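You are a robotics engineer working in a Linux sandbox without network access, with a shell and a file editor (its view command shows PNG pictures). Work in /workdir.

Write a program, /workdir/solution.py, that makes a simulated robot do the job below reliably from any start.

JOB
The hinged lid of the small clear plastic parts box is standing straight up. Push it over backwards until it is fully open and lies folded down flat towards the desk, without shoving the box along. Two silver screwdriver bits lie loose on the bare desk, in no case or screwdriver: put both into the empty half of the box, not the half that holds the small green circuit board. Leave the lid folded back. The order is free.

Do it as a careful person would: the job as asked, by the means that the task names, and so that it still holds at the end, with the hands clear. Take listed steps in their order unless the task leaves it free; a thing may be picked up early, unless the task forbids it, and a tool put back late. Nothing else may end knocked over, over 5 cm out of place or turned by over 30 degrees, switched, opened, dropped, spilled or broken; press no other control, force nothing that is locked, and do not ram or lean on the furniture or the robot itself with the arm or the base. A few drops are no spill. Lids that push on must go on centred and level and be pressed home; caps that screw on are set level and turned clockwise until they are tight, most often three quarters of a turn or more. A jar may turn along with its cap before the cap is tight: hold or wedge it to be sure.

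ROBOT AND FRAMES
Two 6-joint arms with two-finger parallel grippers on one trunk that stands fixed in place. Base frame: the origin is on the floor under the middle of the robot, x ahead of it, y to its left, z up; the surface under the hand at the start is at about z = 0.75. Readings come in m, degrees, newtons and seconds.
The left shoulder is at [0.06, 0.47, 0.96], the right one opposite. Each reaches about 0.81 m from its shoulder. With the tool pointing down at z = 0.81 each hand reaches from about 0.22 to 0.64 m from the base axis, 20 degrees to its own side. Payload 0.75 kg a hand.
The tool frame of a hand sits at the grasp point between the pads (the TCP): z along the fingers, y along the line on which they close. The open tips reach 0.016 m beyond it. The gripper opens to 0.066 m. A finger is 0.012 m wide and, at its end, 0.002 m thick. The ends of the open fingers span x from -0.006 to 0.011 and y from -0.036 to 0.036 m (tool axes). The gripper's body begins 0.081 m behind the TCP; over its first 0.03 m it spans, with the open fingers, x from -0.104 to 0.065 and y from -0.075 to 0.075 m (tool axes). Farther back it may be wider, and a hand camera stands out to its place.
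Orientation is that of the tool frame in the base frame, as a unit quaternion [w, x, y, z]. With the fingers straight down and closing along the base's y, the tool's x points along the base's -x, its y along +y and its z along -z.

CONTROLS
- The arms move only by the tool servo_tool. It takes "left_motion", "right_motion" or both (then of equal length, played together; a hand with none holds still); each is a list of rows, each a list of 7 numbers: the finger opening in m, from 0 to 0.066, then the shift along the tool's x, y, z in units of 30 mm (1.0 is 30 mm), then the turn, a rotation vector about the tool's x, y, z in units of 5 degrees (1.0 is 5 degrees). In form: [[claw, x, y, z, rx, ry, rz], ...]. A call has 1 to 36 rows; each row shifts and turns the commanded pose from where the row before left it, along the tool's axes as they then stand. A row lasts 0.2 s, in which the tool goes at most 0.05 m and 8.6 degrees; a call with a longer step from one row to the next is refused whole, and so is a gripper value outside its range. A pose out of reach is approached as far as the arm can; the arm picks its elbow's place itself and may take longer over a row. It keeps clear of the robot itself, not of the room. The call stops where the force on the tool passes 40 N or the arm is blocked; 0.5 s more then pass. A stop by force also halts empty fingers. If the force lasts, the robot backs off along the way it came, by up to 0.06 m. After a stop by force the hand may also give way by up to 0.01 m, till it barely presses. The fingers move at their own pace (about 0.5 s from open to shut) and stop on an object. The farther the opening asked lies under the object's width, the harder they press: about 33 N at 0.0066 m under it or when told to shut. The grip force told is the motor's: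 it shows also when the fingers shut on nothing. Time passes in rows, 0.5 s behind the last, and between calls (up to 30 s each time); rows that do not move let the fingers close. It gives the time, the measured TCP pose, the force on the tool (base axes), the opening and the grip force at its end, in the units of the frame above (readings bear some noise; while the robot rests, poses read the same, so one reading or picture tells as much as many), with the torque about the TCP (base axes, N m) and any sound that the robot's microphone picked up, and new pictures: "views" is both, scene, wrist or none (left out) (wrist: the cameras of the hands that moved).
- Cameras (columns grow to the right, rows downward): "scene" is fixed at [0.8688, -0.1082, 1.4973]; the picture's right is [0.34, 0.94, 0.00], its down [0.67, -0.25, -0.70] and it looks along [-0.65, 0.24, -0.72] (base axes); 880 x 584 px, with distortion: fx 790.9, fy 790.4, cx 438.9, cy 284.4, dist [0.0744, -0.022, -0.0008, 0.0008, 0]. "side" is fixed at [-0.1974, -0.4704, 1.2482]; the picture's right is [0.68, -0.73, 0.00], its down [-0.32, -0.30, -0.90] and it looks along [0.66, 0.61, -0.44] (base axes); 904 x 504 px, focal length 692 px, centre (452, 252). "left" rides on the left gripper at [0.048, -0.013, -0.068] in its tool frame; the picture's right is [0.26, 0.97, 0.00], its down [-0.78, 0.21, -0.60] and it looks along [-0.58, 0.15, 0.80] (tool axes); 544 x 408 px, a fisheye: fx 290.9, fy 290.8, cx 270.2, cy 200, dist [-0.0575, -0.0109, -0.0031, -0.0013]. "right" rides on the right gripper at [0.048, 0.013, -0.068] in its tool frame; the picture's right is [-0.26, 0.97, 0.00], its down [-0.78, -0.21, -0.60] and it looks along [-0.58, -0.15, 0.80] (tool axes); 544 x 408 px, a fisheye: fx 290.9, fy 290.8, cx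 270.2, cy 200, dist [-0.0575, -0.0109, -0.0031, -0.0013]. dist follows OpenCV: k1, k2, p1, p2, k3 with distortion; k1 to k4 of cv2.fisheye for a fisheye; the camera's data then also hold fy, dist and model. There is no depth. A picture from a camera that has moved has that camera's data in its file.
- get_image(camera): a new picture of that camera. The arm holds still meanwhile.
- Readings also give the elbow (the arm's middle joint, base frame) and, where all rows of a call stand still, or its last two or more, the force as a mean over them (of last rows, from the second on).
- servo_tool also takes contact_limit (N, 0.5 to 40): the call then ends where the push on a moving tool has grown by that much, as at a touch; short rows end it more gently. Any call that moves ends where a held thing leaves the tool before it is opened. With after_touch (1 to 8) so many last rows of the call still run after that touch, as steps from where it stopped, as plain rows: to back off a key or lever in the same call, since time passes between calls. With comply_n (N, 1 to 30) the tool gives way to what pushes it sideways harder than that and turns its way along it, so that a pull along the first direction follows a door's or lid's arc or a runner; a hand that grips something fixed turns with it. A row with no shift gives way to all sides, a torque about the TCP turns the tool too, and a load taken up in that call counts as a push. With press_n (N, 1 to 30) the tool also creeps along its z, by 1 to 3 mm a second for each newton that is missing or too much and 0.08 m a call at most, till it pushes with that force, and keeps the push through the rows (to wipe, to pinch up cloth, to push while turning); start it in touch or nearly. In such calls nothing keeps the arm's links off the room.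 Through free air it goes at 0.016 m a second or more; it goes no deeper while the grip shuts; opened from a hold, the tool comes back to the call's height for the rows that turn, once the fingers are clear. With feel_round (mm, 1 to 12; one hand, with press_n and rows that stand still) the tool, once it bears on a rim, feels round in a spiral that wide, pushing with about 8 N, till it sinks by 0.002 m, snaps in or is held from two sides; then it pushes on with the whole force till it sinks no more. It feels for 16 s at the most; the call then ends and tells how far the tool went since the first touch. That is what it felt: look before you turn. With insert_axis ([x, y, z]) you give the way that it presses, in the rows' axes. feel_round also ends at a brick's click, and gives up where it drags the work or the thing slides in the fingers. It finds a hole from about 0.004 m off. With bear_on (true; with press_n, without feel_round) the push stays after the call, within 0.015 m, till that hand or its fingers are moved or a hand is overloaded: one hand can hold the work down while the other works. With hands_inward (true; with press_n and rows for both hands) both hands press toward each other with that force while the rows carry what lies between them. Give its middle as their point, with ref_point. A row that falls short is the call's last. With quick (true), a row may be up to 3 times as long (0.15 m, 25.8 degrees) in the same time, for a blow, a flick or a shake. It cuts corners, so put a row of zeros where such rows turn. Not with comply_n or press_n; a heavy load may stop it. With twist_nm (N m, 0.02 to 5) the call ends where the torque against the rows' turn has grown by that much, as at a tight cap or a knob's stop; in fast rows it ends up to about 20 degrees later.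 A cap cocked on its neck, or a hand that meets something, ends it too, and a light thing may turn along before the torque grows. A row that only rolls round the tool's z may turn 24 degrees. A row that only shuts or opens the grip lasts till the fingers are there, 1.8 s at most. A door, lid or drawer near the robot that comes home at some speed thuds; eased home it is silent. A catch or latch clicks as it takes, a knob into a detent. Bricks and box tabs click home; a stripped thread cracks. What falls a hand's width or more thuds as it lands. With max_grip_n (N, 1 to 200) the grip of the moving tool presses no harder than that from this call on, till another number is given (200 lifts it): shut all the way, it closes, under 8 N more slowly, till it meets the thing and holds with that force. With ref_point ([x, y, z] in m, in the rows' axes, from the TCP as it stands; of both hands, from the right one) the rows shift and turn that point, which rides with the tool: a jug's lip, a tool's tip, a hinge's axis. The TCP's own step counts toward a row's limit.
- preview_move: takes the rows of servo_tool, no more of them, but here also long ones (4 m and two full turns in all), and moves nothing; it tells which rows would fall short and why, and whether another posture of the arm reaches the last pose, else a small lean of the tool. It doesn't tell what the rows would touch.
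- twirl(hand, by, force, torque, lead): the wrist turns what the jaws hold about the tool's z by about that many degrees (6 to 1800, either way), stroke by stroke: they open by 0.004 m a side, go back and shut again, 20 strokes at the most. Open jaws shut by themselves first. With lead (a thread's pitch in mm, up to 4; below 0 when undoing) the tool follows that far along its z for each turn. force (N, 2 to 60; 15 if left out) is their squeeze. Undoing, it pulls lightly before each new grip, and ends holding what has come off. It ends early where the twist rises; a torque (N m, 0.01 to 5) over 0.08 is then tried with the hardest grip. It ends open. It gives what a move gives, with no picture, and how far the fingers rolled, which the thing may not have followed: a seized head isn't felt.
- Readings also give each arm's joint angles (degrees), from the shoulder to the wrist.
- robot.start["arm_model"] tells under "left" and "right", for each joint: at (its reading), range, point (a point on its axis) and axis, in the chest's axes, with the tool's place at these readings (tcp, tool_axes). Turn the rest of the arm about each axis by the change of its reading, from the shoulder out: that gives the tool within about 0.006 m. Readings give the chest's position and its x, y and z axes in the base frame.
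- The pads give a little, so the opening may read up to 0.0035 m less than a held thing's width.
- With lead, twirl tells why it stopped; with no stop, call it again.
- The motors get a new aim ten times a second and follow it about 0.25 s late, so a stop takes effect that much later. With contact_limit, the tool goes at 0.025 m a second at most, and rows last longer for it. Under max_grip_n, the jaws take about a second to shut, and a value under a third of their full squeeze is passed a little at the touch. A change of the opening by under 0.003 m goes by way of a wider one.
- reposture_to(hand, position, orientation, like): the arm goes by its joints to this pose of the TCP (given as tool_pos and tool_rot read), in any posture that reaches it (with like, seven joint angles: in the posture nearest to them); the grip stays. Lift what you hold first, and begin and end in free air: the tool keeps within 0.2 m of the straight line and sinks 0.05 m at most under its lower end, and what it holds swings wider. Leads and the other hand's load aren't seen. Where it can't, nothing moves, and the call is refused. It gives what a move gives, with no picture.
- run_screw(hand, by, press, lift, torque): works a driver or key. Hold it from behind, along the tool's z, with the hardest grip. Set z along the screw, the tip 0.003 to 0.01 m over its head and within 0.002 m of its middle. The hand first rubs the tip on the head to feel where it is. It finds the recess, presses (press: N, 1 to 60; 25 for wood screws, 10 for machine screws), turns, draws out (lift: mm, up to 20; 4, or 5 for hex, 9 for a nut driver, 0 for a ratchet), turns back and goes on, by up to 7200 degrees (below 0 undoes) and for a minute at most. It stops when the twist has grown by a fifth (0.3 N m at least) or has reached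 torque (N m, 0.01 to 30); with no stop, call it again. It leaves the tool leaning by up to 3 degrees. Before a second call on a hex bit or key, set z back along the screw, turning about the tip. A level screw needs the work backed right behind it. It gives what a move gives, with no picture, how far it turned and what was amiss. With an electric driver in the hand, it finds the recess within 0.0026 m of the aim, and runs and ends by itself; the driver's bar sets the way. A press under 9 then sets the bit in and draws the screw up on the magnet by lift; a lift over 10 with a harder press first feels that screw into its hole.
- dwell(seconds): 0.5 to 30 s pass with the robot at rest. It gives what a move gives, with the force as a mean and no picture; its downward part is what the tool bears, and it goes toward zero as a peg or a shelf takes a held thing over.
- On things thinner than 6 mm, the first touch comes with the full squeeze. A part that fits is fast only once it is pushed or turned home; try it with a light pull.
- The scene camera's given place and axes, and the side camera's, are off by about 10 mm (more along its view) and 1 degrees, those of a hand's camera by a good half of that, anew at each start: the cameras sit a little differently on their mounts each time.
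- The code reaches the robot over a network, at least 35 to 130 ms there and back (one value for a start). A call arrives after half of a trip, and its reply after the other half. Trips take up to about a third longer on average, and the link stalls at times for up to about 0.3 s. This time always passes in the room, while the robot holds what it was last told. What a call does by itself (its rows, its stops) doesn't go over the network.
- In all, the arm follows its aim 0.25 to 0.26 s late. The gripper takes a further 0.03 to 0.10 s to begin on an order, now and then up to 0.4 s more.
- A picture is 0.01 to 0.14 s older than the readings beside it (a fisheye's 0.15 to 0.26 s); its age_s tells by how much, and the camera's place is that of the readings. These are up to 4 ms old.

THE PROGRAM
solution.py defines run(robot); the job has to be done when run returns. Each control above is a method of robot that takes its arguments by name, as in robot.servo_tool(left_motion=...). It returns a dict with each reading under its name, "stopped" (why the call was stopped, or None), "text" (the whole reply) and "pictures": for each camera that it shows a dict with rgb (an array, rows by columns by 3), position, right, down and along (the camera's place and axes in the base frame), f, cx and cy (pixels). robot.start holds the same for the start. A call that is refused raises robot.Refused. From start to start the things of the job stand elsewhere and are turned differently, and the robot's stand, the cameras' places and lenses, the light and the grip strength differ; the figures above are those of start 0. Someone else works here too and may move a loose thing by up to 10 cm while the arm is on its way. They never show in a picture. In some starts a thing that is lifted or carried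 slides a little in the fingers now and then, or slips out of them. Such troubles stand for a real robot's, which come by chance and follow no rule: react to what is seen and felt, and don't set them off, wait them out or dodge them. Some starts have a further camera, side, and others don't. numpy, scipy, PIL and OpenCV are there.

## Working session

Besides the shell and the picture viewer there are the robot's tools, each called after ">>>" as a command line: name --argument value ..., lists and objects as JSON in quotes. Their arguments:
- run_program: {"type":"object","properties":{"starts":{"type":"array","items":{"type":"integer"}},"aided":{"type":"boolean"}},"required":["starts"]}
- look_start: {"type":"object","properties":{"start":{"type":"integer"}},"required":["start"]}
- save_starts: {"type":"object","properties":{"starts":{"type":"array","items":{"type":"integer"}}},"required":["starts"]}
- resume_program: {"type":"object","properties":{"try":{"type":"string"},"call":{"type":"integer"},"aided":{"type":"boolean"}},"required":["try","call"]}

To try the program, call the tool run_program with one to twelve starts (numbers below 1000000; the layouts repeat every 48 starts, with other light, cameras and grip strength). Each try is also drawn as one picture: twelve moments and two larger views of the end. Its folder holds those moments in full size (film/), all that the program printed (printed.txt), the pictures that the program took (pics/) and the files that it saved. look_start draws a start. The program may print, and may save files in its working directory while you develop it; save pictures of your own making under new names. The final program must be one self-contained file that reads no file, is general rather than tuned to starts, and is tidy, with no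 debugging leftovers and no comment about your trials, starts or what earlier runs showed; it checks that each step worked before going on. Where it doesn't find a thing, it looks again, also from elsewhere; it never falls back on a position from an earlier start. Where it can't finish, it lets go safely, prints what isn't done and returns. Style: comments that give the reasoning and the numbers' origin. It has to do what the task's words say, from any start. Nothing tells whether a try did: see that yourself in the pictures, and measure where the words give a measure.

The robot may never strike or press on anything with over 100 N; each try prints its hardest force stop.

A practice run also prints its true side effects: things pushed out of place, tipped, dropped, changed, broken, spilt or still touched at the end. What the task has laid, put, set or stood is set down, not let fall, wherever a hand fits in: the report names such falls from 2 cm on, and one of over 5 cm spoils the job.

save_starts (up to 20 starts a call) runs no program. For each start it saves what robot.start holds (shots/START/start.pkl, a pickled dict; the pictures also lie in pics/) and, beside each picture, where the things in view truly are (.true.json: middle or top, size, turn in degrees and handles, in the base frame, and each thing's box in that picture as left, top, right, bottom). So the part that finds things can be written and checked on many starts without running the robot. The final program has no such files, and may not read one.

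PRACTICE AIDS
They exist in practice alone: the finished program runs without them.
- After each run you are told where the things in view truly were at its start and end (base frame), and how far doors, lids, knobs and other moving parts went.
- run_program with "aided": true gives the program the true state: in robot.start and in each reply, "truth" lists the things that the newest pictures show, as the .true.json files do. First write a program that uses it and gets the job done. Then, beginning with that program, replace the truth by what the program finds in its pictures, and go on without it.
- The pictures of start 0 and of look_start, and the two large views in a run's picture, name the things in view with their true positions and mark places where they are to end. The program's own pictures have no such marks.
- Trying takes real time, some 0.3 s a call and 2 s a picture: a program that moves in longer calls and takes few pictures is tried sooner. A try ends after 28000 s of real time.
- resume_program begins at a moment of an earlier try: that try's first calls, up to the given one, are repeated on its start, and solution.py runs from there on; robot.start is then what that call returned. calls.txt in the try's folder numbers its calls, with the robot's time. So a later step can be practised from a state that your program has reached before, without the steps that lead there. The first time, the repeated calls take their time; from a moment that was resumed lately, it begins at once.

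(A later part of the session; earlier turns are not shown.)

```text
truly, parts that move: clear parts box lid turns from 0 (shut) to 170 (open) degrees: 94.8 at the start, 94.8 to 170 on the way, 170 at the end; temperature dial turns from -60 (shut) to 60 (open) degrees: -0 at the start, -0 to -0 on the way, -0 at the end; soldering station power button slides from 0 (shut) to 2 (open) mm: -0 at the start, -0 to -0 on the way, -0 at the end; rear right second propeller blade turns from 0 (shut) to 360 (open) degrees: -0 at the start, -0 to -0 on the way, -0 at the end; rear right first propeller blade turns from 0 (shut) to 360 (open) degrees: 0 at the start, 0 to 0 on the way, 0 at the end; rear right motor turns from 0 (shut) to 360 (open) degrees: 0 at the start, 0 to 0 on the way, 0 at the end; front right second propeller blade turns from 0 (shut) to 360 (open) degrees: -0 at the start, -0 to -0 on the way, -0 at the end; tool roll pocket flap turns from 150 (shut) to 0 (open) degrees: -0 at the start, -0 to -0 on the way, -0 at the end
Done: the lid lies flat and both bits are in the box.

start 859: the program ran to its end; ended at 296 s after 217 calls; force stops 0; side effects: none; picture: runs/026_start859/film.png
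truly, at the start (base frame, m): clear parts box lid middle [0.332, -0.099, 0.811], turned to 95.0 degrees (shut 0.0, open 170.0); 1.8 mm flat bit middle [0.349, -0.177, 0.752], turned -60.0 degrees; clear parts box top [0.315, -0.051, 0.752], turned 164.0 degrees; 1.8 mm cross bit middle [0.556, 0.254, 0.752], turned 174.0 degrees; tool roll pocket flap middle [0.377, 0.091, 0.758], turned to -0.0 degrees (shut 150.0, open 0.0); rear right second propeller blade middle [0.313, 0.214, 0.8], turned to -0.0 degrees (shut 0.0, open 360.0); pry tool middle [0.411, 0.162, 0.771], turned -90.0 degrees; front right second propeller blade middle [0.446, 0.232, 0.821], turned to -0.0 degrees (shut 0.0, open 360.0); soldering station middle [0.385, -0.3, 0.796], turned 90.0 degrees; clear parts box middle [0.344, -0.059, 0.761], turned 164.0 degrees; rear right first propeller blade middle [0.339, 0.248, 0.8], turned to 0.0 degrees (shut 0.0, open 360.0); small bit case middle [0.458, 0.12, 0.757], turned -61.0 degrees; rear right motor middle [0.312, 0.247, 0.794], turned to 0.0 degrees (shut 0.0, open 360.0); spare motor board middle [0.374, -0.07, 0.755], turned -106.0 degrees; 3.2 mm hex bit middle [0.493, 0.104, 0.765], turned -61.0 degrees; battery door middle [0.341, 0.207, 0.76], turned to -0.0 degrees (shut 75.0, open 0.0)
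truly, at the end (base frame, m): clear parts box lid middle [0.323, -0.131, 0.78], turned to 170.0 degrees (shut 0.0, open 170.0); 1.8 mm flat bit middle [0.303, -0.051, 0.754], turned -15.0 degrees; clear parts box top [0.315, -0.05, 0.752], turned 164.0 degrees; 1.8 mm cross bit middle [0.322, -0.057, 0.754], turned 165.0 degrees; front left second propeller blade middle [0.409, 0.409, 0.821], turned to 0.0 degrees (shut 0.0, open 360.0); rear left first propeller blade middle [0.303, 0.402, 0.799], turned to 0.0 degrees (shut 0.0, open 360.0); front left first propeller blade middle [0.41, 0.419, 0.819], turned to 0.0 degrees (shut 0.0, open 360.0); chipped propeller blade middle [0.283, 0.398, 0.8], turned to -0.0 degrees (shut 0.0, open 360.0); camera drone middle [0.387, 0.344, 0.789], turned -87.0 degrees; rear left motor middle [0.292, 0.427, 0.793], turned to 0.0 degrees (shut 0.0, open 360.0); rear left drone arm middle [0.307, 0.409, 0.784], turned to 0.0 degrees (shut 0.0, open 100.0); front left motor middle [0.421, 0.438, 0.814], turned to -0.0 degrees (shut 0.0, open 360.0); soldering station middle [0.385, -0.3, 0.796], turned 90.0 degrees; front left drone arm middle [0.417, 0.424, 0.8], turned to 0.0 degrees (shut 0.0, open 100.0); rear right first propeller blade middle [0.339, 0.248, 0.8], turned to 0.0 degrees (shut 0.0, open 360.0); 6 mm nut driver bit middle [0.3, 0.357, 0.767], turned -89.0 degrees
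truly, parts that move: clear parts box lid turns from 0 (shut) to 170 (open) degrees: 95 at the start, 61.5 to 170 on the way, 170 at the end; tool roll pocket flap turns from 150 (shut) to 0 (open) degrees: -0 at the start, -0 to -0 on the way, -0 at the end; rear right second propeller blade turns from 0 (shut) to 360 (open) degrees: -0 at the start, -0 to -0 on the way, -0 at the end; front right second propeller blade turns from 0 (shut) to 360 (open) degrees: -0 at the start, -0 to -0 on the way, -0 at the end; rear right first propeller blade turns from 0 (shut) to 360 (open) degrees: 0 at the start, 0 to 0 on the way, 0 at the end; rear right motor turns from 0 (shut) to 360 (open) degrees: 0 at the start, 0 to 0 on the way, 0 at the end; battery door turns from 75 (shut) to 0 (open) degrees: -0 at the start, -0 to -0 on the way, -0 at the end; soldering station power button slides from 0 (shut) to 2 (open) mm: -0 at the start, -0 to -0 on the way, -0 at the end
Done: the lid lies flat and both bits are in the box.

start 1173: the program ran to its end; ended at 206 s after 143 calls; force stops 0; side effects: none; picture: runs/026_start1173/film.png
truly, at the start (base frame, m): clear parts box lid middle [0.411, -0.022, 0.811], turned to 94.8 degrees (shut 0.0, open 170.0); 1.8 mm flat bit middle [0.349, -0.127, 0.752], turned -60.0 degrees; clear parts box top [0.364, -0.001, 0.752], turned -150.0 degrees; 1.8 mm cross bit middle [0.556, 0.304, 0.752], turned 174.0 degrees; tool roll pocket flap middle [0.377, 0.141, 0.758], turned to -0.0 degrees (shut 150.0, open 0.0); rear right second propeller blade middle [0.313, 0.264, 0.8], turned to -0.0 degrees (shut 0.0, open 360.0); soldering station middle [0.385, -0.25, 0.796], turned 90.0 degrees;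 pry tool middle [0.411, 0.212, 0.771], turned -90.0 degrees; screw of the rear right second propeller blade middle [0.316, 0.29, 0.801], turned -90.0 degrees; front right second propeller blade middle [0.446, 0.282, 0.821], turned to -0.0 degrees (shut 0.0, open 360.0); rear right first propeller blade middle [0.339, 0.298, 0.8], turned to 0.0 degrees (shut 0.0, open 360.0); screw of the rear right first propeller blade middle [0.311, 0.298, 0.801], turned -90.0 degrees; clear parts box middle [0.39, 0.014, 0.761], turned -150.0 degrees; rear right motor middle [0.312, 0.297, 0.794], turned to 0.0 degrees (shut 0.0, open 360.0); spare motor board middle [0.417, 0.029, 0.755], turned -60.0 degrees; small bit case middle [0.458, 0.17, 0.757], turned -61.0 degrees
truly, at the end (base frame, m): clear parts box lid middle [0.432, -0.054, 0.78], turned to 170.0 degrees (shut 0.0, open 170.0); 1.8 mm flat bit middle [0.379, -0.014, 0.754], turned 34.0 degrees; clear parts box top [0.366, -0.006, 0.752], turned -147.0 degrees; 1.8 mm cross bit middle [0.37, -0.026, 0.754], turned 31.0 degrees; rear right first propeller blade middle [0.339, 0.298, 0.8], turned to 0.0 degrees (shut 0.0, open 360.0); soldering station plug middle [0.422, -0.46, 0.835], turned -180.0 degrees; rear right motor middle [0.312, 0.297, 0.794], turned to 0.0 degrees (shut 0.0, open 360.0); front left second propeller blade middle [0.409, 0.46, 0.821], turned to 0.0 degrees (shut 0.0, open 360.0); rear right drone arm middle [0.323, 0.319, 0.785], turned to 0.0 degrees (shut 0.0, open 100.0); front right motor middle [0.438, 0.312, 0.815], turned to 0.0 degrees (shut 0.0, open 360.0); camera drone middle [0.387, 0.395, 0.789], turned -87.0 degrees; rear left first propeller blade middle [0.302, 0.452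, 0.799], turned to 0.0 degrees (shut 0.0, open 360.0); rear right second propeller blade middle [0.313, 0.264, 0.8], turned to -0.0 degrees (shut 0.0, open 360.0); chipped propeller blade middle [0.283, 0.448, 0.8], turned to -0.0 degrees (shut 0.0, open 360.0); front left first propeller blade middle [0.41, 0.469, 0.819], turned to 0.0 degrees (shut 0.0, open 360.0); front right drone arm middle [0.432, 0.326, 0.801], turned to 0.0 degrees (shut 0.0, open 100.0)
truly, parts that move: clear parts box lid turns from 0 (shut) to 170 (open) degrees: 94.8 at the start, 94.8 to 170 on the way, 170 at the end; tool roll pocket flap turns from 150 (shut) to 0 (open) degrees: -0 at the start, -0 to -0 on the way, -0 at the end; rear right second propeller blade turns from 0 (shut) to 360 (open) degrees: -0 at the start, -0 to -0 on the way, -0 at the end; front right second propeller blade turns from 0 (shut) to 360 (open) degrees: -0 at the start, -0 to -0 on the way, -0 at the end; rear right first propeller blade turns from 0 (shut) to 360 (open) degrees: 0 at the start, 0 to 0 on the way, 0 at the end; rear right motor turns from 0 (shut) to 360 (open) degrees: 0 at the start, 0 to 0 on the way, 0 at the end; soldering station power button slides from 0 (shut) to 2 (open) mm: -0 at the start, -0 to -0 on the way, -0 at the end; rear right drone arm turns from 0 (shut) to 100 (open) degrees: 0 at the start, 0 to 0 on the way, 0 at the end
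Done: the lid lies flat and both bits are in the box.

start 622: the program ran to its end; ended at 196 s after 137 calls; force stops 0; side effects: none; picture: runs/026_start622/film.png
truly, at the start (base frame, m): clear parts box lid middle [0.398, -0.019, 0.811], turned to 95.3 degrees (shut 0.0, open 170.0); 1.8 mm flat bit middle [0.399, -0.177, 0.752], turned -60.0 degrees; clear parts box top [0.437, -0.053, 0.752], turned 13.0 degrees; 1.8 mm cross bit middle [0.606, 0.254, 0.752], turned 174.0 degrees; spare motor board middle [0.377, -0.064, 0.755], turned 102.0 degrees; clear parts box middle [0.407, -0.06, 0.761], turned 13.0 degrees; soldering station middle [0.435, -0.3, 0.796], turned 90.0 degrees; rear right second propeller blade middle [0.363, 0.214, 0.8], turned to -0.0 degrees (shut 0.0, open 360.0); screw of the rear right second propeller blade middle [0.366, 0.24, 0.801], turned -90.0 degrees; screw of the rear right first propeller blade middle [0.362, 0.248, 0.801], turned -90.0 degrees; rear right motor middle [0.362, 0.247, 0.794], turned to 0.0 degrees (shut 0.0, open 360.0); rear right first propeller blade middle [0.389, 0.248, 0.8], turned to 0.0 degrees (shut 0.0, open 360.0); temperature dial middle [0.503, -0.28, 0.775], turned to -0.0 degrees (shut -60.0, open 60.0); tool roll pocket flap middle [0.427, 0.091, 0.758], turned to -0.0 degrees (shut 150.0, open 0.0); rear right drone arm middle [0.373, 0.269, 0.785], turned to 0.0 degrees (shut 0.0, open 100.0); front right second propeller blade middle [0.496, 0.232, 0.821], turned to -0.0 degrees (shut 0.0, open 360.0)
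truly, at the end (base frame, m): clear parts box lid middle [0.389, 0.014, 0.78], turned to 170.0 degrees (shut 0.0, open 170.0); 1.8 mm flat bit middle [0.451, -0.051, 0.754], turned 21.0 degrees; clear parts box top [0.435, -0.053, 0.752], turned 13.0 degrees; 1.8 mm cross bit middle [0.444, -0.052, 0.754], turned 21.0 degrees; chipped propeller blade middle [0.333, 0.398, 0.8], turned to -0.0 degrees (shut 0.0, open 360.0); rear left first propeller blade middle [0.353, 0.402, 0.799], turned to 0.0 degrees (shut 0.0, open 360.0); rear left motor middle [0.342, 0.427, 0.793], turned to 0.0 degrees (shut 0.0, open 360.0); rear left drone arm middle [0.357, 0.409, 0.784], turned to 0.0 degrees (shut 0.0, open 100.0); front left second propeller blade middle [0.459, 0.409, 0.821], turned to 0.0 degrees (shut 0.0, open 360.0); 6 mm nut driver bit middle [0.35, 0.357, 0.767], turned -89.0 degrees; 5.5 mm nut driver bit middle [0.351, 0.348, 0.767], turned -89.0 degrees; 5 mm nut driver bit middle [0.351, 0.366, 0.767], turned -89.0 degrees; 4.8 mm nut driver bit middle [0.352, 0.375, 0.767], turned -89.0 degrees; 4.5 mm nut driver bit middle [0.35, 0.34, 0.767], turned -89.0 degrees; front left first propeller blade middle [0.46, 0.419, 0.819], turned to 0.0 degrees (shut 0.0, open 360.0); 3.5 mm nut driver bit middle [0.35, 0.331, 0.767], turned -89.0 degrees
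truly, parts that move: clear parts box lid turns from 0 (shut) to 170 (open) degrees: 95.3 at the start, 95.3 to 170 on the way, 170 at the end; rear right second propeller blade turns from 0 (shut) to 360 (open) degrees: -0 at the start, -0 to -0 on the way, -0 at the end; rear right motor turns from 0 (shut) to 360 (open) degrees: 0 at the start, 0 to 0 on the way, 0 at the end; rear right first propeller blade turns from 0 (shut) to 360 (open) degrees: 0 at the start, 0 to 0 on the way, 0 at the end; temperature dial turns from -60 (shut) to 60 (open) degrees: -0 at the start, -0 to -0 on the way, -0 at the end; tool roll pocket flap turns from 150 (shut) to 0 (open) degrees: -0 at the start, -0 to -0 on the way, -0 at the end; rear right drone arm turns from 0 (shut) to 100 (open) degrees: 0 at the start, 0 to 0 on the way, 0 at the end; front right second propeller blade turns from 0 (shut) to 360 (open) degrees: -0 at the start, -0 to -0 on the way, -0 at the end
Done: the lid lies flat and both bits are in the box.

start 1429: the program ran to its end; ended at 393 s after 268 calls; force stops 0; side effects: none; picture: runs/026_start1429/film.png
truly, at the start (base frame, m): clear parts box lid middle [0.374, -0.194, 0.811], turned to 94.8 degrees (shut 0.0, open 170.0); 1.8 mm flat bit middle [0.299, -0.227, 0.752], turned -60.0 degrees; clear parts box top [0.347, -0.151, 0.752], turned 176.0 degrees; 1.8 mm cross bit middle [0.506, 0.204, 0.752], turned 174.0 degrees; tool roll pocket flap middle [0.327, 0.041, 0.758], turned to -0.0 degrees (shut 150.0, open 0.0); pry tool middle [0.361, 0.112, 0.771], turned -90.0 degrees; small bit case middle [0.408, 0.07, 0.757], turned -61.0 degrees; 3.2 mm hex bit middle [0.443, 0.054, 0.765], turned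 -61.0 degrees; front right second propeller blade middle [0.396, 0.182, 0.821], turned to -0.0 degrees (shut 0.0, open 360.0); 3.7 mm flat bit middle [0.449, 0.064, 0.765], turned -61.0 degrees; 3.9 mm flat bit middle [0.452, 0.059, 0.765], turned -61.0 degrees; 3.2 mm star bit middle [0.445, 0.07, 0.765], turned -61.0 degrees; 3.1 mm star bit middle [0.442, 0.076, 0.765], turned -61.0 degrees; 2.7 mm hex bit middle [0.439, 0.082, 0.765], turned -61.0 degrees; 4 mm cross bit middle [0.455, 0.053, 0.765], turned -61.0 degrees; 3.1 mm hex bit middle [0.461, 0.072, 0.765], turned -61.0 degrees
truly, at the end (base frame, m): clear parts box lid middle [0.366, -0.226, 0.78], turned to 170.0 degrees (shut 0.0, open 170.0); 1.8 mm flat bit middle [0.326, -0.151, 0.754], turned 180.0 degrees; clear parts box top [0.334, -0.151, 0.752], turned -179.0 degrees; 1.8 mm cross bit middle [0.336, -0.167, 0.754], turned -177.0 degrees; front left second propeller blade middle [0.359, 0.36, 0.821], turned to 0.0 degrees (shut 0.0, open 360.0); front left first propeller blade middle [0.36, 0.369, 0.819], turned to 0.0 degrees (shut 0.0, open 360.0); front left motor middle [0.371, 0.388, 0.814], turned to -0.0 degrees (shut 0.0, open 360.0); front left drone arm middle [0.367, 0.374, 0.8], turned to 0.0 degrees (shut 0.0, open 100.0); soldering station middle [0.335, -0.35, 0.796], turned 90.0 degrees; rear left first propeller blade middle [0.252, 0.352, 0.799], turned to 0.0 degrees (shut 0.0, open 360.0); chipped propeller blade middle [0.233, 0.348, 0.8], turned to -0.0 degrees (shut 0.0, open 360.0); camera drone middle [0.337, 0.295, 0.789], turned -87.0 degrees; rear left motor middle [0.242, 0.377, 0.793], turned to 0.0 degrees (shut 0.0, open 360.0); rear left drone arm middle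 [0.257, 0.359, 0.784], turned to 0.0 degrees (shut 0.0, open 100.0); drone camera middle [0.401, 0.304, 0.791], turned to 0.0 degrees (shut 0.0, open -85.0); soldering station power button middle [0.395, -0.381, 0.783], slid to -0.0 (shut 0.0, open 0.002)
truly, parts that move: clear parts box lid turns from 0 (shut) to 170 (open) degrees: 94.8 at the start, 67.9 to 170 on the way, 170 at the end; tool roll pocket flap turns from 150 (shut) to 0 (open) degrees: -0 at the start, -0 to -0 on the way, -0 at the end; front right second propeller blade turns from 0 (shut) to 360 (open) degrees: -0 at the start, -0 to -0 on the way, -0 at the end; soldering station power button slides from 0 (shut) to 2 (open) mm: -0 at the start, -0 to -0 on the way, -0 at the end; chipped propeller blade turns from 0 (shut) to 360 (open) degrees: -0 at the start, -0 to -0 on the way, -0 at the end; rear left first propeller blade turns from 0 (shut) to 360 (open) degrees: 0 at the start, 0 to 0 on the way, 0 at the end; rear right drone arm turns from 0 (shut) to 100 (open) degrees: 0 at the start, 0 to 0 on the way, 0 at the end; rear right first propeller blade turns from 0 (shut) to 360 (open) degrees: 0 at the start, 0 to 0 on the way, 0 at the end
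Done: the lid lies flat and both bits are in the box.

start 1316: the program ran to its end; ended at 221 s after 156 calls; force stops 0; side effects: none; picture: runs/026_start1316/film.png
truly, at the start (base frame, m): clear parts box lid middle [0.432, -0.091, 0.811], turned to 94.8 degrees (shut 0.0, open 170.0); 1.8 mm flat bit middle [0.349, -0.177, 0.752], turned -60.0 degrees; clear parts box top [0.381, -0.088, 0.752], turned -130.0 degrees; 1.8 mm cross bit middle [0.556, 0.254, 0.752], turned 174.0 degrees; soldering station middle [0.385, -0.3, 0.796], turned 90.0 degrees; rear right second propeller blade middle [0.313, 0.214, 0.8], turned to -0.0 degrees (shut 0.0, open 360.0); tool roll pocket flap middle [0.377, 0.091, 0.758], turned to -0.0 degrees (shut 150.0, open 0.0); temperature dial middle [0.453, -0.28, 0.775], turned to -0.0 degrees (shut -60.0, open 60.0); pry tool middle [0.411, 0.162, 0.771], turned -90.0 degrees; front right second propeller blade middle [0.446, 0.232, 0.821], turned to -0.0 degrees (shut 0.0, open 360.0); soldering station power button middle [0.445, -0.331, 0.783], slid to -0.0 (shut 0.0, open 0.002); rear right first propeller blade middle [0.339, 0.248, 0.8], turned to 0.0 degrees (shut 0.0, open 360.0); rear right motor middle [0.312, 0.247, 0.794], turned to 0.0 degrees (shut 0.0, open 360.0); battery door middle [0.341, 0.207, 0.76], turned to -0.0 degrees (shut 75.0, open 0.0); small bit case middle [0.458, 0.12, 0.757], turned -61.0 degrees; front right motor middle [0.438, 0.262, 0.815], turned to 0.0 degrees (shut 0.0, open 360.0)
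truly, at the end (base frame, m): clear parts box lid middle [0.463, -0.11, 0.78], turned to 170.0 degrees (shut 0.0, open 170.0); 1.8 mm flat bit middle [0.377, -0.087, 0.754], turned -128.0 degrees; clear parts box top [0.386, -0.085, 0.752], turned -130.0 degrees; 1.8 mm cross bit middle [0.376, -0.107, 0.754], turned -124.0 degrees; front left second propeller blade middle [0.409, 0.409, 0.821], turned to 0.0 degrees (shut 0.0, open 360.0); rear left first propeller blade middle [0.303, 0.402, 0.799], turned to 0.0 degrees (shut 0.0, open 360.0); chipped propeller blade middle [0.283, 0.398, 0.8], turned to -0.0 degrees (shut 0.0, open 360.0); front left first propeller blade middle [0.41, 0.419, 0.819], turned to 0.0 degrees (shut 0.0, open 360.0); rear left motor middle [0.292, 0.427, 0.793], turned to 0.0 degrees (shut 0.0, open 360.0); camera drone middle [0.387, 0.344, 0.789], turned -87.0 degrees; soldering station middle [0.385, -0.3, 0.796], turned 90.0 degrees; rear left drone arm middle [0.307, 0.409, 0.784], turned to 0.0 degrees (shut 0.0, open 100.0); front left motor middle [0.421, 0.438, 0.814], turned to -0.0 degrees (shut 0.0, open 360.0); front left drone arm middle [0.417, 0.424, 0.8], turned to 0.0 degrees (shut 0.0, open 100.0); 6 mm nut driver bit middle [0.3, 0.357, 0.767], turned -89.0 degrees; 5.5 mm nut driver bit middle [0.301, 0.348, 0.767], turned -89.0 degrees
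truly, parts that move: clear parts box lid turns from 0 (shut) to 170 (open) degrees: 94.8 at the start, 94.8 to 170 on the way, 170 at the end; rear right second propeller blade turns from 0 (shut) to 360 (open) degrees: -0 at the start, -0 to -0 on the way, -0 at the end; tool roll pocket flap turns from 150 (shut) to 0 (open) degrees: -0 at the start, -0 to -0 on the way, -0 at the end; temperature dial turns from -60 (shut) to 60 (open) degrees: -0 at the start, -0 to -0 on the way, -0 at the end; front right second propeller blade turns from 0 (shut) to 360 (open) degrees: -0 at the start, -0 to -0 on the way, -0 at the end; soldering station power button slides from 0 (shut) to 2 (open) mm: -0 at the start, -0 to -0 on the way, -0 at the end; rear right first propeller blade turns from 0 (shut) to 360 (open) degrees: 0 at the start, 0 to 0 on the way, 0 at the end; rear right motor turns from 0 (shut) to 360 (open) degrees: 0 at the start, 0 to 0 on the way, 0 at the end
Done: the lid lies flat and both bits are in the box.

start 429: the program ran to its end; ended at 256 s after 177 calls; force stops 0; side effects: none; picture: runs/026_start429/film.png
truly, at the start (base frame, m): clear parts box lid middle [0.382, -0.142, 0.811], turned to 95.0 degrees (shut 0.0, open 170.0); 1.8 mm flat bit middle [0.399, -0.227, 0.752], turned -60.0 degrees; clear parts box top [0.369, -0.093, 0.752], turned 159.0 degrees; 1.8 mm cross bit middle [0.606, 0.204, 0.752], turned 174.0 degrees; soldering station middle [0.435, -0.35, 0.796], turned 90.0 degrees; clear parts box middle [0.397, -0.103, 0.761], turned 159.0 degrees; spare motor board middle [0.426, -0.117, 0.755], turned -110.0 degrees; temperature dial middle [0.503, -0.33, 0.775], turned to -0.0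 degrees (shut -60.0, open 60.0); soldering station power button middle [0.494, -0.381, 0.783], slid to -0.0 (shut 0.0, open 0.002); rear right second propeller blade middle [0.363, 0.164, 0.8], turned to -0.0 degrees (shut 0.0, open 360.0); rear right motor middle [0.362, 0.197, 0.794], turned to 0.0 degrees (shut 0.0, open 360.0); rear right first propeller blade middle [0.389, 0.198, 0.8], turned to 0.0 degrees (shut 0.0, open 360.0); tool roll pocket flap middle [0.427, 0.041, 0.758], turned to -0.0 degrees (shut 150.0, open 0.0); battery door middle [0.391, 0.157, 0.76], turned to -0.0 degrees (shut 75.0, open 0.0); rear right drone arm middle [0.373, 0.219, 0.785], turned to 0.0 degrees (shut 0.0, open 100.0); pry tool middle [0.461, 0.112, 0.771], turned -90.0 degrees
truly, at the end (base frame, m): clear parts box lid middle [0.367, -0.174, 0.78], turned to 170.0 degrees (shut 0.0, open 170.0); 1.8 mm flat bit middle [0.357, -0.106, 0.754], turned -14.0 degrees; clear parts box top [0.368, -0.092, 0.752], turned 158.0 degrees; 1.8 mm cross bit middle [0.378, -0.101, 0.754], turned 162.0 degrees; chipped propeller blade middle [0.333, 0.348, 0.8], turned to -0.0 degrees (shut 0.0, open 360.0); rear left first propeller blade middle [0.353, 0.352, 0.799], turned to 0.0 degrees (shut 0.0, open 360.0); rear left motor middle [0.342, 0.377, 0.793], turned to 0.0 degrees (shut 0.0, open 360.0); rear left drone arm middle [0.357, 0.359, 0.784], turned to 0.0 degrees (shut 0.0, open 100.0); front left second propeller blade middle [0.459, 0.359, 0.821], turned to 0.0 degrees (shut 0.0, open 360.0); front left first propeller blade middle [0.46, 0.369, 0.819], turned to 0.0 degrees (shut 0.0, open 360.0); soldering station middle [0.435, -0.35, 0.796], turned 90.0 degrees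; front left motor middle [0.471, 0.388, 0.814], turned to -0.0 degrees (shut 0.0, open 360.0); 4.8 mm nut driver bit middle [0.352, 0.325, 0.767], turned -89.0 degrees; 5 mm nut driver bit middle [0.351, 0.316, 0.767], turned -89.0 degrees; 6 mm nut driver bit middle [0.35, 0.307, 0.767], turned -89.0 degrees; 5.5 mm nut driver bit middle [0.351, 0.298, 0.767], turned -89.0 degrees
truly, parts that move: clear parts box lid turns from 0 (shut) to 170 (open) degrees: 95 at the start, 95 to 170 on the way, 170 at the end; temperature dial turns from -60 (shut) to 60 (open) degrees: -0 at the start, -0 to -0 on the way, -0 at the end; soldering station power button slides from 0 (shut) to 2 (open) mm: -0 at the start, -0 to -0 on the way, -0 at the end; rear right second propeller blade turns from 0 (shut) to 360 (open) degrees: -0 at the start, -0 to -0 on the way, -0 at the end; rear right motor turns from 0 (shut) to 360 (open) degrees: 0 at the start, 0 to 0 on the way, 0 at the end; rear right first propeller blade turns from 0 (shut) to 360 (open) degrees: 0 at the start, 0 to 0 on the way, 0 at the end; tool roll pocket flap turns from 150 (shut) to 0 (open) degrees: -0 at the start, -0 to -0 on the way, -0 at the end; battery door turns from 75 (shut) to 0 (open) degrees: -0 at the start, -0 to -0 on the way, -0 at the end
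Done: the lid lies flat and both bits are in the box.
```

```bash
cd /workdir; ls runs/026_start1429; cat > tmp/chk.py <<'EOF'
import numpy as np,sys
# start, top0(x,y,yaw), top1(x,y,yaw), flat(x,y), cross(x,y)
def chk(rows):
    for s,a,b,f,c in rows:
        u=np.array([np.cos(np.radians(b[2])),np.sin(np.radians(b[2]))]);v=np.array([-u[1],u[0]])
        loc=[np.round(1000*np.array([(np.array(p)-b[:2])@u,(np.array(p)-b[:2])@v])) for p in (f,c)]
        ok=all(abs(l[0])<28 and abs(l[1])<32 for l in loc)
        print(s,'box moved %.0f mm, %d deg'%(1000*np.hypot(a[0]-b[0],a[1]-b[1]),(b[2]-a[2]+180)%360-180),'bits (mm from middle of empty half)',*loc,'OK' if ok else 'OUT')
EOF
cd tmp; python - <<'EOF'
from chk import *
chk([(1547,(.431,-.043,108),(.43,-.044,108),(.414,-.042),(.435,-.061)),
(1330,(.475,-.032,13),(.472,-.032,13),(.491,-.04),(.486,-.048)),
(441,(.312,-.031,166),(.31,-.03,165),(.301,-.044),(.319,-.023)),
(1528,(.309,-.026,155),(.311,-.027,155),(.304,-.022),(.31,-.039)),
(1658,(.453,-.093,-16),(.453,-.091,-16),(.457,-.104),(.434,-.097)),
(896,(.451,-.094,58),(.448,-.096,57),(.451,-.096),(.468,-.096)),
(859,(.315,-.051,164),(.315,-.05,164),(.303,-.051),(.322,-.057)),
(1173,(.364,-.001,-150),(.366,-.006,-147),(.379,-.014),(.37,-.026)),
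(622,(.437,-.053,13),(.435,-.053,13),(.451,-.051),(.444,-.052)),
(1429,(.347,-.151,176),(.334,-.151,-179),(.326,-.151),(.336,-.167)),
(1316,(.381,-.088,-130),(.386,-.085,-130),(.377,-.087),(.376,-.107)),
(429,(.369,-.093,159),(.368,-.092,158),(.357,-.106),(.378,-.101))])
EOF
```

```text
calls.txt
film
film.png
pics
printed.txt
solution.py
1547 box moved 1 mm, 0 deg bits (mm from middle of empty half) [ 7. 15.] [-18.   0.] OK
1330 box moved 3 mm, 0 deg bits (mm from middle of empty half) [ 17. -12.] [ 10. -19.] OK
441 box moved 2 mm, -1 deg bits (mm from middle of empty half) [ 5. 16.] [-7. -9.] OK
1528 box moved 2 mm, 0 deg bits (mm from middle of empty half) [ 8. -2.] [-4. 11.] OK
1658 box moved 2 mm, 0 deg bits (mm from middle of empty half) [  7. -11.] [-17. -11.] OK
896 box moved 4 mm, -1 deg bits (mm from middle of empty half) [ 2. -3.] [ 11. -17.] OK
859 box moved 1 mm, 0 deg bits (mm from middle of empty half) [11.  4.] [-9.  5.] OK
1173 box moved 5 mm, 3 deg bits (mm from middle of empty half) [-7. 14.] [ 8. 19.] OK
622 box moved 2 mm, 0 deg bits (mm from middle of empty half) [16. -2.] [ 9. -1.] OK
1429 box moved 13 mm, 5 deg bits (mm from middle of empty half) [ 8. -0.] [-2. 16.] OK
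1316 box moved 6 mm, 0 deg bits (mm from middle of empty half) [ 7. -6.] [23.  6.] OK
429 box moved 1 mm, -1 deg bits (mm from middle of empty half) [ 5. 17.] [-13.   5.] OK
```

View /workdir/runs/026_start1429/film.png

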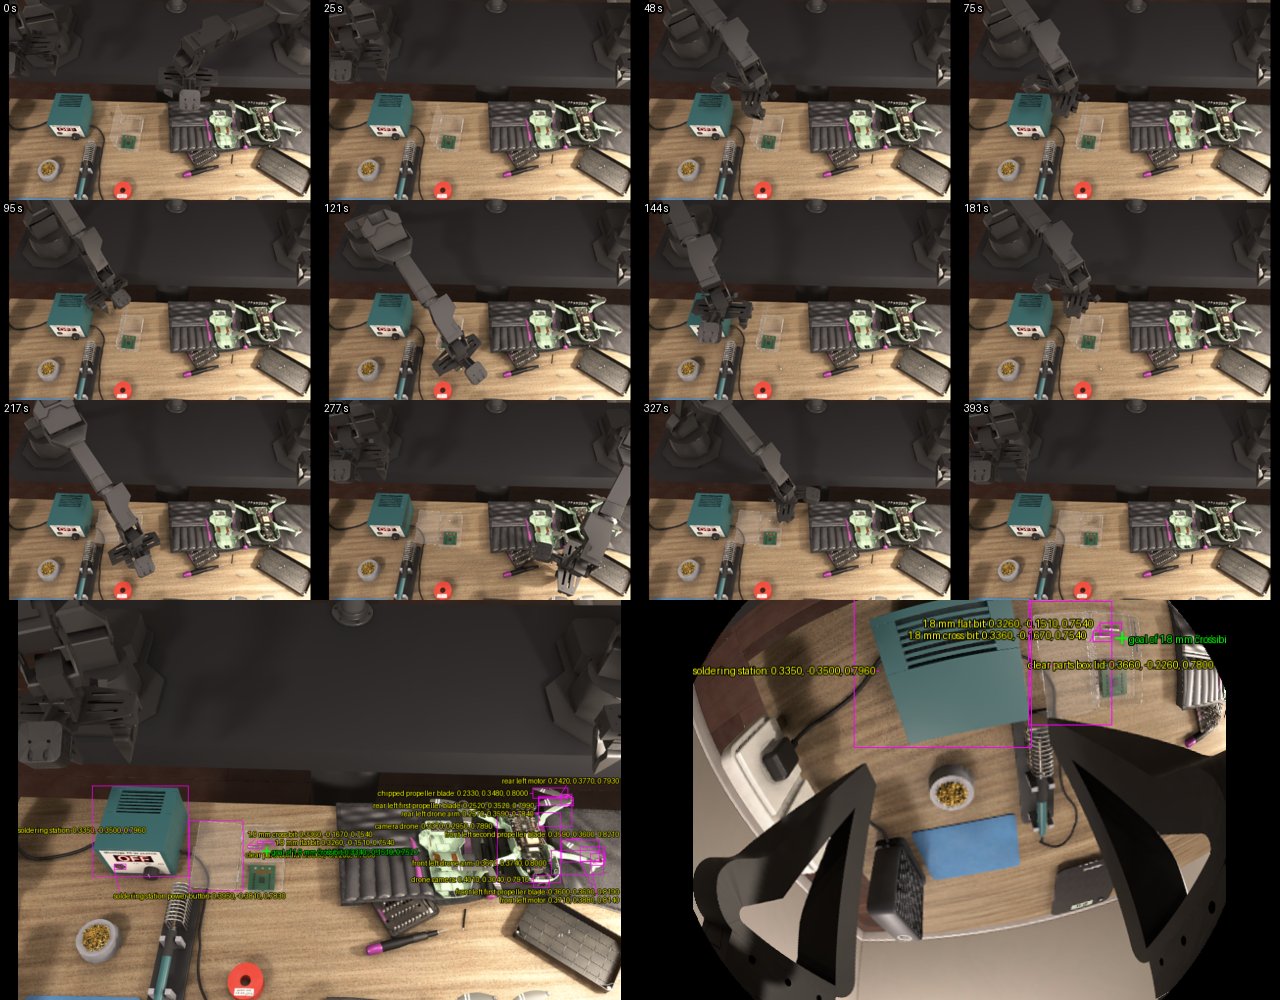

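>>> run_program --starts '[1430,618,1321,1468,1313,1843,1358,916,1826,1851,924,533]'

```text
start 1430: the program ran to its end; ended at 252 s after 182 calls; force stops 0; side effects: none; picture: runs/027_start1430/film.png
truly, at the start (base frame, m): clear parts box lid middle [0.407, -0.112, 0.811], turned to 94.8 degrees (shut 0.0, open 170.0); 1.8 mm flat bit middle [0.349, -0.227, 0.752], turned -60.0 degrees; clear parts box top [0.431, -0.157, 0.752], turned -7.0 degrees; 1.8 mm cross bit middle [0.556, 0.204, 0.752], turned 174.0 degrees; rear right second propeller blade middle [0.313, 0.164, 0.8], turned to -0.0 degrees (shut 0.0, open 360.0); tool roll pocket flap middle [0.377, 0.041, 0.758], turned to -0.0 degrees (shut 150.0, open 0.0); pry tool middle [0.411, 0.112, 0.771], turned -90.0 degrees; front right second propeller blade middle [0.446, 0.182, 0.821], turned to -0.0 degrees (shut 0.0, open 360.0); rear right first propeller blade middle [0.339, 0.198, 0.8], turned to 0.0 degrees (shut 0.0, open 360.0); rear right motor middle [0.312, 0.197, 0.794], turned to 0.0 degrees (shut 0.0, open 360.0); battery door middle [0.341, 0.157, 0.76], turned to -0.0 degrees (shut 75.0, open 0.0); small bit case middle [0.458, 0.07, 0.757], turned -61.0 degrees; front right motor middle [0.438, 0.212, 0.815], turned to 0.0 degrees (shut 0.0, open 360.0); drone top cover middle [0.411, 0.163, 0.766], turned 97.0 degrees; rear right drone arm middle [0.323, 0.219, 0.785], turned to 0.0 degrees (shut 0.0, open 100.0); 3.2 mm hex bit middle [0.493, 0.054, 0.765], turned -61.0 degrees
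truly, at the end (base frame, m): clear parts box lid middle [0.408, -0.077, 0.78], turned to 170.0 degrees (shut 0.0, open 170.0); 1.8 mm flat bit middle [0.423, -0.157, 0.754], turned -6.0 degrees; clear parts box top [0.427, -0.156, 0.752], turned -8.0 degrees; 1.8 mm cross bit middle [0.441, -0.158, 0.754], turned 163.0 degrees; front left second propeller blade middle [0.409, 0.359, 0.821], turned to 0.0 degrees (shut 0.0, open 360.0); front left first propeller blade middle [0.41, 0.369, 0.819], turned to 0.0 degrees (shut 0.0, open 360.0); rear left first propeller blade middle [0.303, 0.352, 0.799], turned to 0.0 degrees (shut 0.0, open 360.0); chipped propeller blade middle [0.283, 0.348, 0.8], turned to -0.0 degrees (shut 0.0, open 360.0); rear left motor middle [0.292, 0.377, 0.793], turned to 0.0 degrees (shut 0.0, open 360.0); front left motor middle [0.421, 0.388, 0.814], turned to -0.0 degrees (shut 0.0, open 360.0); soldering station middle [0.385, -0.35, 0.796], turned 90.0 degrees; rear left drone arm middle [0.307, 0.359, 0.784], turned to 0.0 degrees (shut 0.0, open 100.0); front left drone arm middle [0.417, 0.374, 0.8], turned to 0.0 degrees (shut 0.0, open 100.0); camera drone middle [0.387, 0.294, 0.789], turned -87.0 degrees; 4.8 mm nut driver bit middle [0.302, 0.325, 0.767], turned -89.0 degrees; 5 mm nut driver bit middle [0.301, 0.316, 0.767], turned -89.0 degrees
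truly, parts that move: clear parts box lid turns from 0 (shut) to 170 (open) degrees: 94.8 at the start, 94.8 to 170 on the way, 170 at the end; rear right second propeller blade turns from 0 (shut) to 360 (open) degrees: -0 at the start, -0 to -0 on the way, -0 at the end; tool roll pocket flap turns from 150 (shut) to 0 (open) degrees: -0 at the start, -0 to -0 on the way, -0 at the end; front right second propeller blade turns from 0 (shut) to 360 (open) degrees: -0 at the start, -0 to -0 on the way, -0 at the end; rear right first propeller blade turns from 0 (shut) to 360 (open) degrees: 0 at the start, 0 to 0 on the way, 0 at the end; rear right motor turns from 0 (shut) to 360 (open) degrees: 0 at the start, 0 to 0 on the way, 0 at the end; battery door turns from 75 (shut) to 0 (open) degrees: -0 at the start, -0 to -0 on the way, -0 at the end; front right motor turns from 0 (shut) to 360 (open) degrees: 0 at the start, 0 to 0 on the way, 0 at the end
Setback: the bit is no longer where it was.
Done: the lid lies flat and both bits are in the box.

start 618: the program ran to its end; ended at 198 s after 144 calls; force stops 0; side effects: none; picture: runs/027_start618/film.png
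truly, at the start (base frame, m): clear parts box lid middle [0.424, 0.061, 0.811], turned to 95.0 degrees (shut 0.0, open 170.0); 1.8 mm flat bit middle [0.349, -0.127, 0.752], turned -60.0 degrees; clear parts box top [0.438, 0.012, 0.752], turned -20.0 degrees; 1.8 mm cross bit middle [0.556, 0.304, 0.752], turned 174.0 degrees; rear right second propeller blade middle [0.313, 0.264, 0.8], turned to -0.0 degrees (shut 0.0, open 360.0); rear right first propeller blade middle [0.339, 0.298, 0.8], turned to 0.0 degrees (shut 0.0, open 360.0); front right second propeller blade middle [0.446, 0.282, 0.821], turned to -0.0 degrees (shut 0.0, open 360.0); rear right motor middle [0.312, 0.297, 0.794], turned to 0.0 degrees (shut 0.0, open 360.0); front right motor middle [0.438, 0.312, 0.815], turned to 0.0 degrees (shut 0.0, open 360.0); front right first propeller blade middle [0.463, 0.32, 0.821], turned to -0.0 degrees (shut 0.0, open 360.0); rear right drone arm middle [0.323, 0.319, 0.785], turned to 0.0 degrees (shut 0.0, open 100.0); front right drone arm middle [0.432, 0.326, 0.801], turned to 0.0 degrees (shut 0.0, open 100.0); pry tool middle [0.411, 0.212, 0.771], turned -90.0 degrees; battery door middle [0.341, 0.257, 0.76], turned to -0.0 degrees (shut 75.0, open 0.0); drone top cover middle [0.411, 0.263, 0.766], turned 97.0 degrees; steel case opener middle [0.36, 0.301, 0.754], turned -90.0 degrees
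truly, at the end (base frame, m): clear parts box lid middle [0.432, 0.095, 0.78], turned to 170.0 degrees (shut 0.0, open 170.0); 1.8 mm flat bit middle [0.446, 0.008, 0.754], turned -26.0 degrees; clear parts box top [0.438, 0.013, 0.752], turned -17.0 degrees; 1.8 mm cross bit middle [0.434, 0.014, 0.754], turned 162.0 degrees; rear right first propeller blade middle [0.339, 0.298, 0.8], turned to 0.0 degrees (shut 0.0, open 360.0); soldering station plug middle [0.422, -0.46, 0.835], turned 180.0 degrees; rear right motor middle [0.312, 0.297, 0.794], turned to 0.0 degrees (shut 0.0, open 360.0); front right motor middle [0.438, 0.312, 0.815], turned to 0.0 degrees (shut 0.0, open 360.0); front left second propeller blade middle [0.409, 0.46, 0.821], turned to 0.0 degrees (shut 0.0, open 360.0); rear right drone arm middle [0.323, 0.319, 0.785], turned to -0.0 degrees (shut 0.0, open 100.0); camera drone middle [0.387, 0.395, 0.789], turned -87.0 degrees; rear right second propeller blade middle [0.312, 0.264, 0.8], turned to -0.0 degrees (shut 0.0, open 360.0); front right drone arm middle [0.432, 0.326, 0.801], turned to 0.0 degrees (shut 0.0, open 100.0); front right first propeller blade middle [0.462, 0.32, 0.821], turned to -0.0 degrees (shut 0.0, open 360.0); rear left first propeller blade middle [0.302, 0.452, 0.799], turned to 0.0 degrees (shut 0.0, open 360.0); front right second propeller blade middle [0.446, 0.282, 0.821], turned to -0.0 degrees (shut 0.0, open 360.0)
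truly, parts that move: clear parts box lid turns from 0 (shut) to 170 (open) degrees: 95 at the start, 95 to 170 on the way, 170 at the end; rear right second propeller blade turns from 0 (shut) to 360 (open) degrees: -0 at the start, -0 to -0 on the way, -0 at the end; rear right first propeller blade turns from 0 (shut) to 360 (open) degrees: 0 at the start, 0 to 0 on the way, 0 at the end; front right second propeller blade turns from 0 (shut) to 360 (open) degrees: -0 at the start, -0 to -0 on the way, -0 at the end; rear right motor turns from 0 (shut) to 360 (open) degrees: 0 at the start, 0 to 0 on the way, 0 at the end; front right motor turns from 0 (shut) to 360 (open) degrees: 0 at the start, 0 to 0 on the way, 0 at the end; front right first propeller blade turns from 0 (shut) to 360 (open) degrees: -0 at the start, -0 to -0 on the way, -0 at the end; rear right drone arm turns from 0 (shut) to 100 (open) degrees: 0 at the start, 0 to 0 on the way, -0 at the end
Done: the lid lies flat and both bits are in the box.

start 1321: the program ran to its end; ended at 184 s after 137 calls; force stops 0; side effects: none; picture: runs/027_start1321/film.png
truly, at the start (base frame, m): clear parts box lid middle [0.456, -0.028, 0.811], turned to 94.8 degrees (shut 0.0, open 170.0); 1.8 mm flat bit middle [0.299, -0.127, 0.752], turned -60.0 degrees; clear parts box top [0.415, -0.058, 0.752], turned -89.0 degrees; 1.8 mm cross bit middle [0.506, 0.304, 0.752], turned 174.0 degrees; tool roll pocket flap middle [0.327, 0.141, 0.758], turned to -0.0 degrees (shut 150.0, open 0.0); pry tool middle [0.361, 0.212, 0.771], turned -90.0 degrees; soldering station middle [0.335, -0.25, 0.796], turned 90.0 degrees; front right second propeller blade middle [0.396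, 0.282, 0.821], turned to -0.0 degrees (shut 0.0, open 360.0); small bit case middle [0.408, 0.17, 0.757], turned -61.0 degrees; 3.2 mm hex bit middle [0.443, 0.154, 0.765], turned -61.0 degrees; rear right second propeller blade middle [0.263, 0.264, 0.8], turned to -0.0 degrees (shut 0.0, open 360.0); 3.9 mm flat bit middle [0.452, 0.159, 0.765], turned -61.0 degrees; 3.7 mm flat bit middle [0.449, 0.164, 0.765], turned -61.0 degrees; 3.2 mm star bit middle [0.445, 0.17, 0.765], turned -61.0 degrees; 3.1 mm star bit middle [0.442, 0.176, 0.765], turned -61.0 degrees; 2.7 mm hex bit middle [0.439, 0.182, 0.765], turned -61.0 degrees
truly, at the end (base frame, m): clear parts box lid middle [0.491, -0.027, 0.78], turned to 170.0 degrees (shut 0.0, open 170.0); 1.8 mm flat bit middle [0.41, -0.054, 0.754], turned -87.0 degrees; clear parts box top [0.415, -0.058, 0.752], turned -89.0 degrees; 1.8 mm cross bit middle [0.415, -0.07, 0.754], turned 92.0 degrees; soldering station plug middle [0.372, -0.46, 0.835], turned 180.0 degrees; front right motor middle [0.388, 0.312, 0.815], turned to 0.0 degrees (shut 0.0, open 360.0); front right first propeller blade middle [0.413, 0.32, 0.821], turned to -0.0 degrees (shut 0.0, open 360.0); front left second propeller blade middle [0.359, 0.459, 0.821], turned to 0.0 degrees (shut 0.0, open 360.0); front right second propeller blade middle [0.396, 0.282, 0.821], turned to -0.0 degrees (shut 0.0, open 360.0); front right drone arm middle [0.382, 0.326, 0.801], turned to 0.0 degrees (shut 0.0, open 100.0); front left first propeller blade middle [0.36, 0.469, 0.819], turned to 0.0 degrees (shut 0.0, open 360.0); rear right first propeller blade middle [0.289, 0.298, 0.8], turned to 0.0 degrees (shut 0.0, open 360.0); camera drone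 middle [0.337, 0.394, 0.789], turned -87.0 degrees; drone camera middle [0.401, 0.404, 0.791], turned to 0.0 degrees (shut 0.0, open -85.0); rear right drone arm middle [0.273, 0.319, 0.785], turned to 0.0 degrees (shut 0.0, open 100.0); rear right motor middle [0.262, 0.297, 0.794], turned to 0.0 degrees (shut 0.0, open 360.0)
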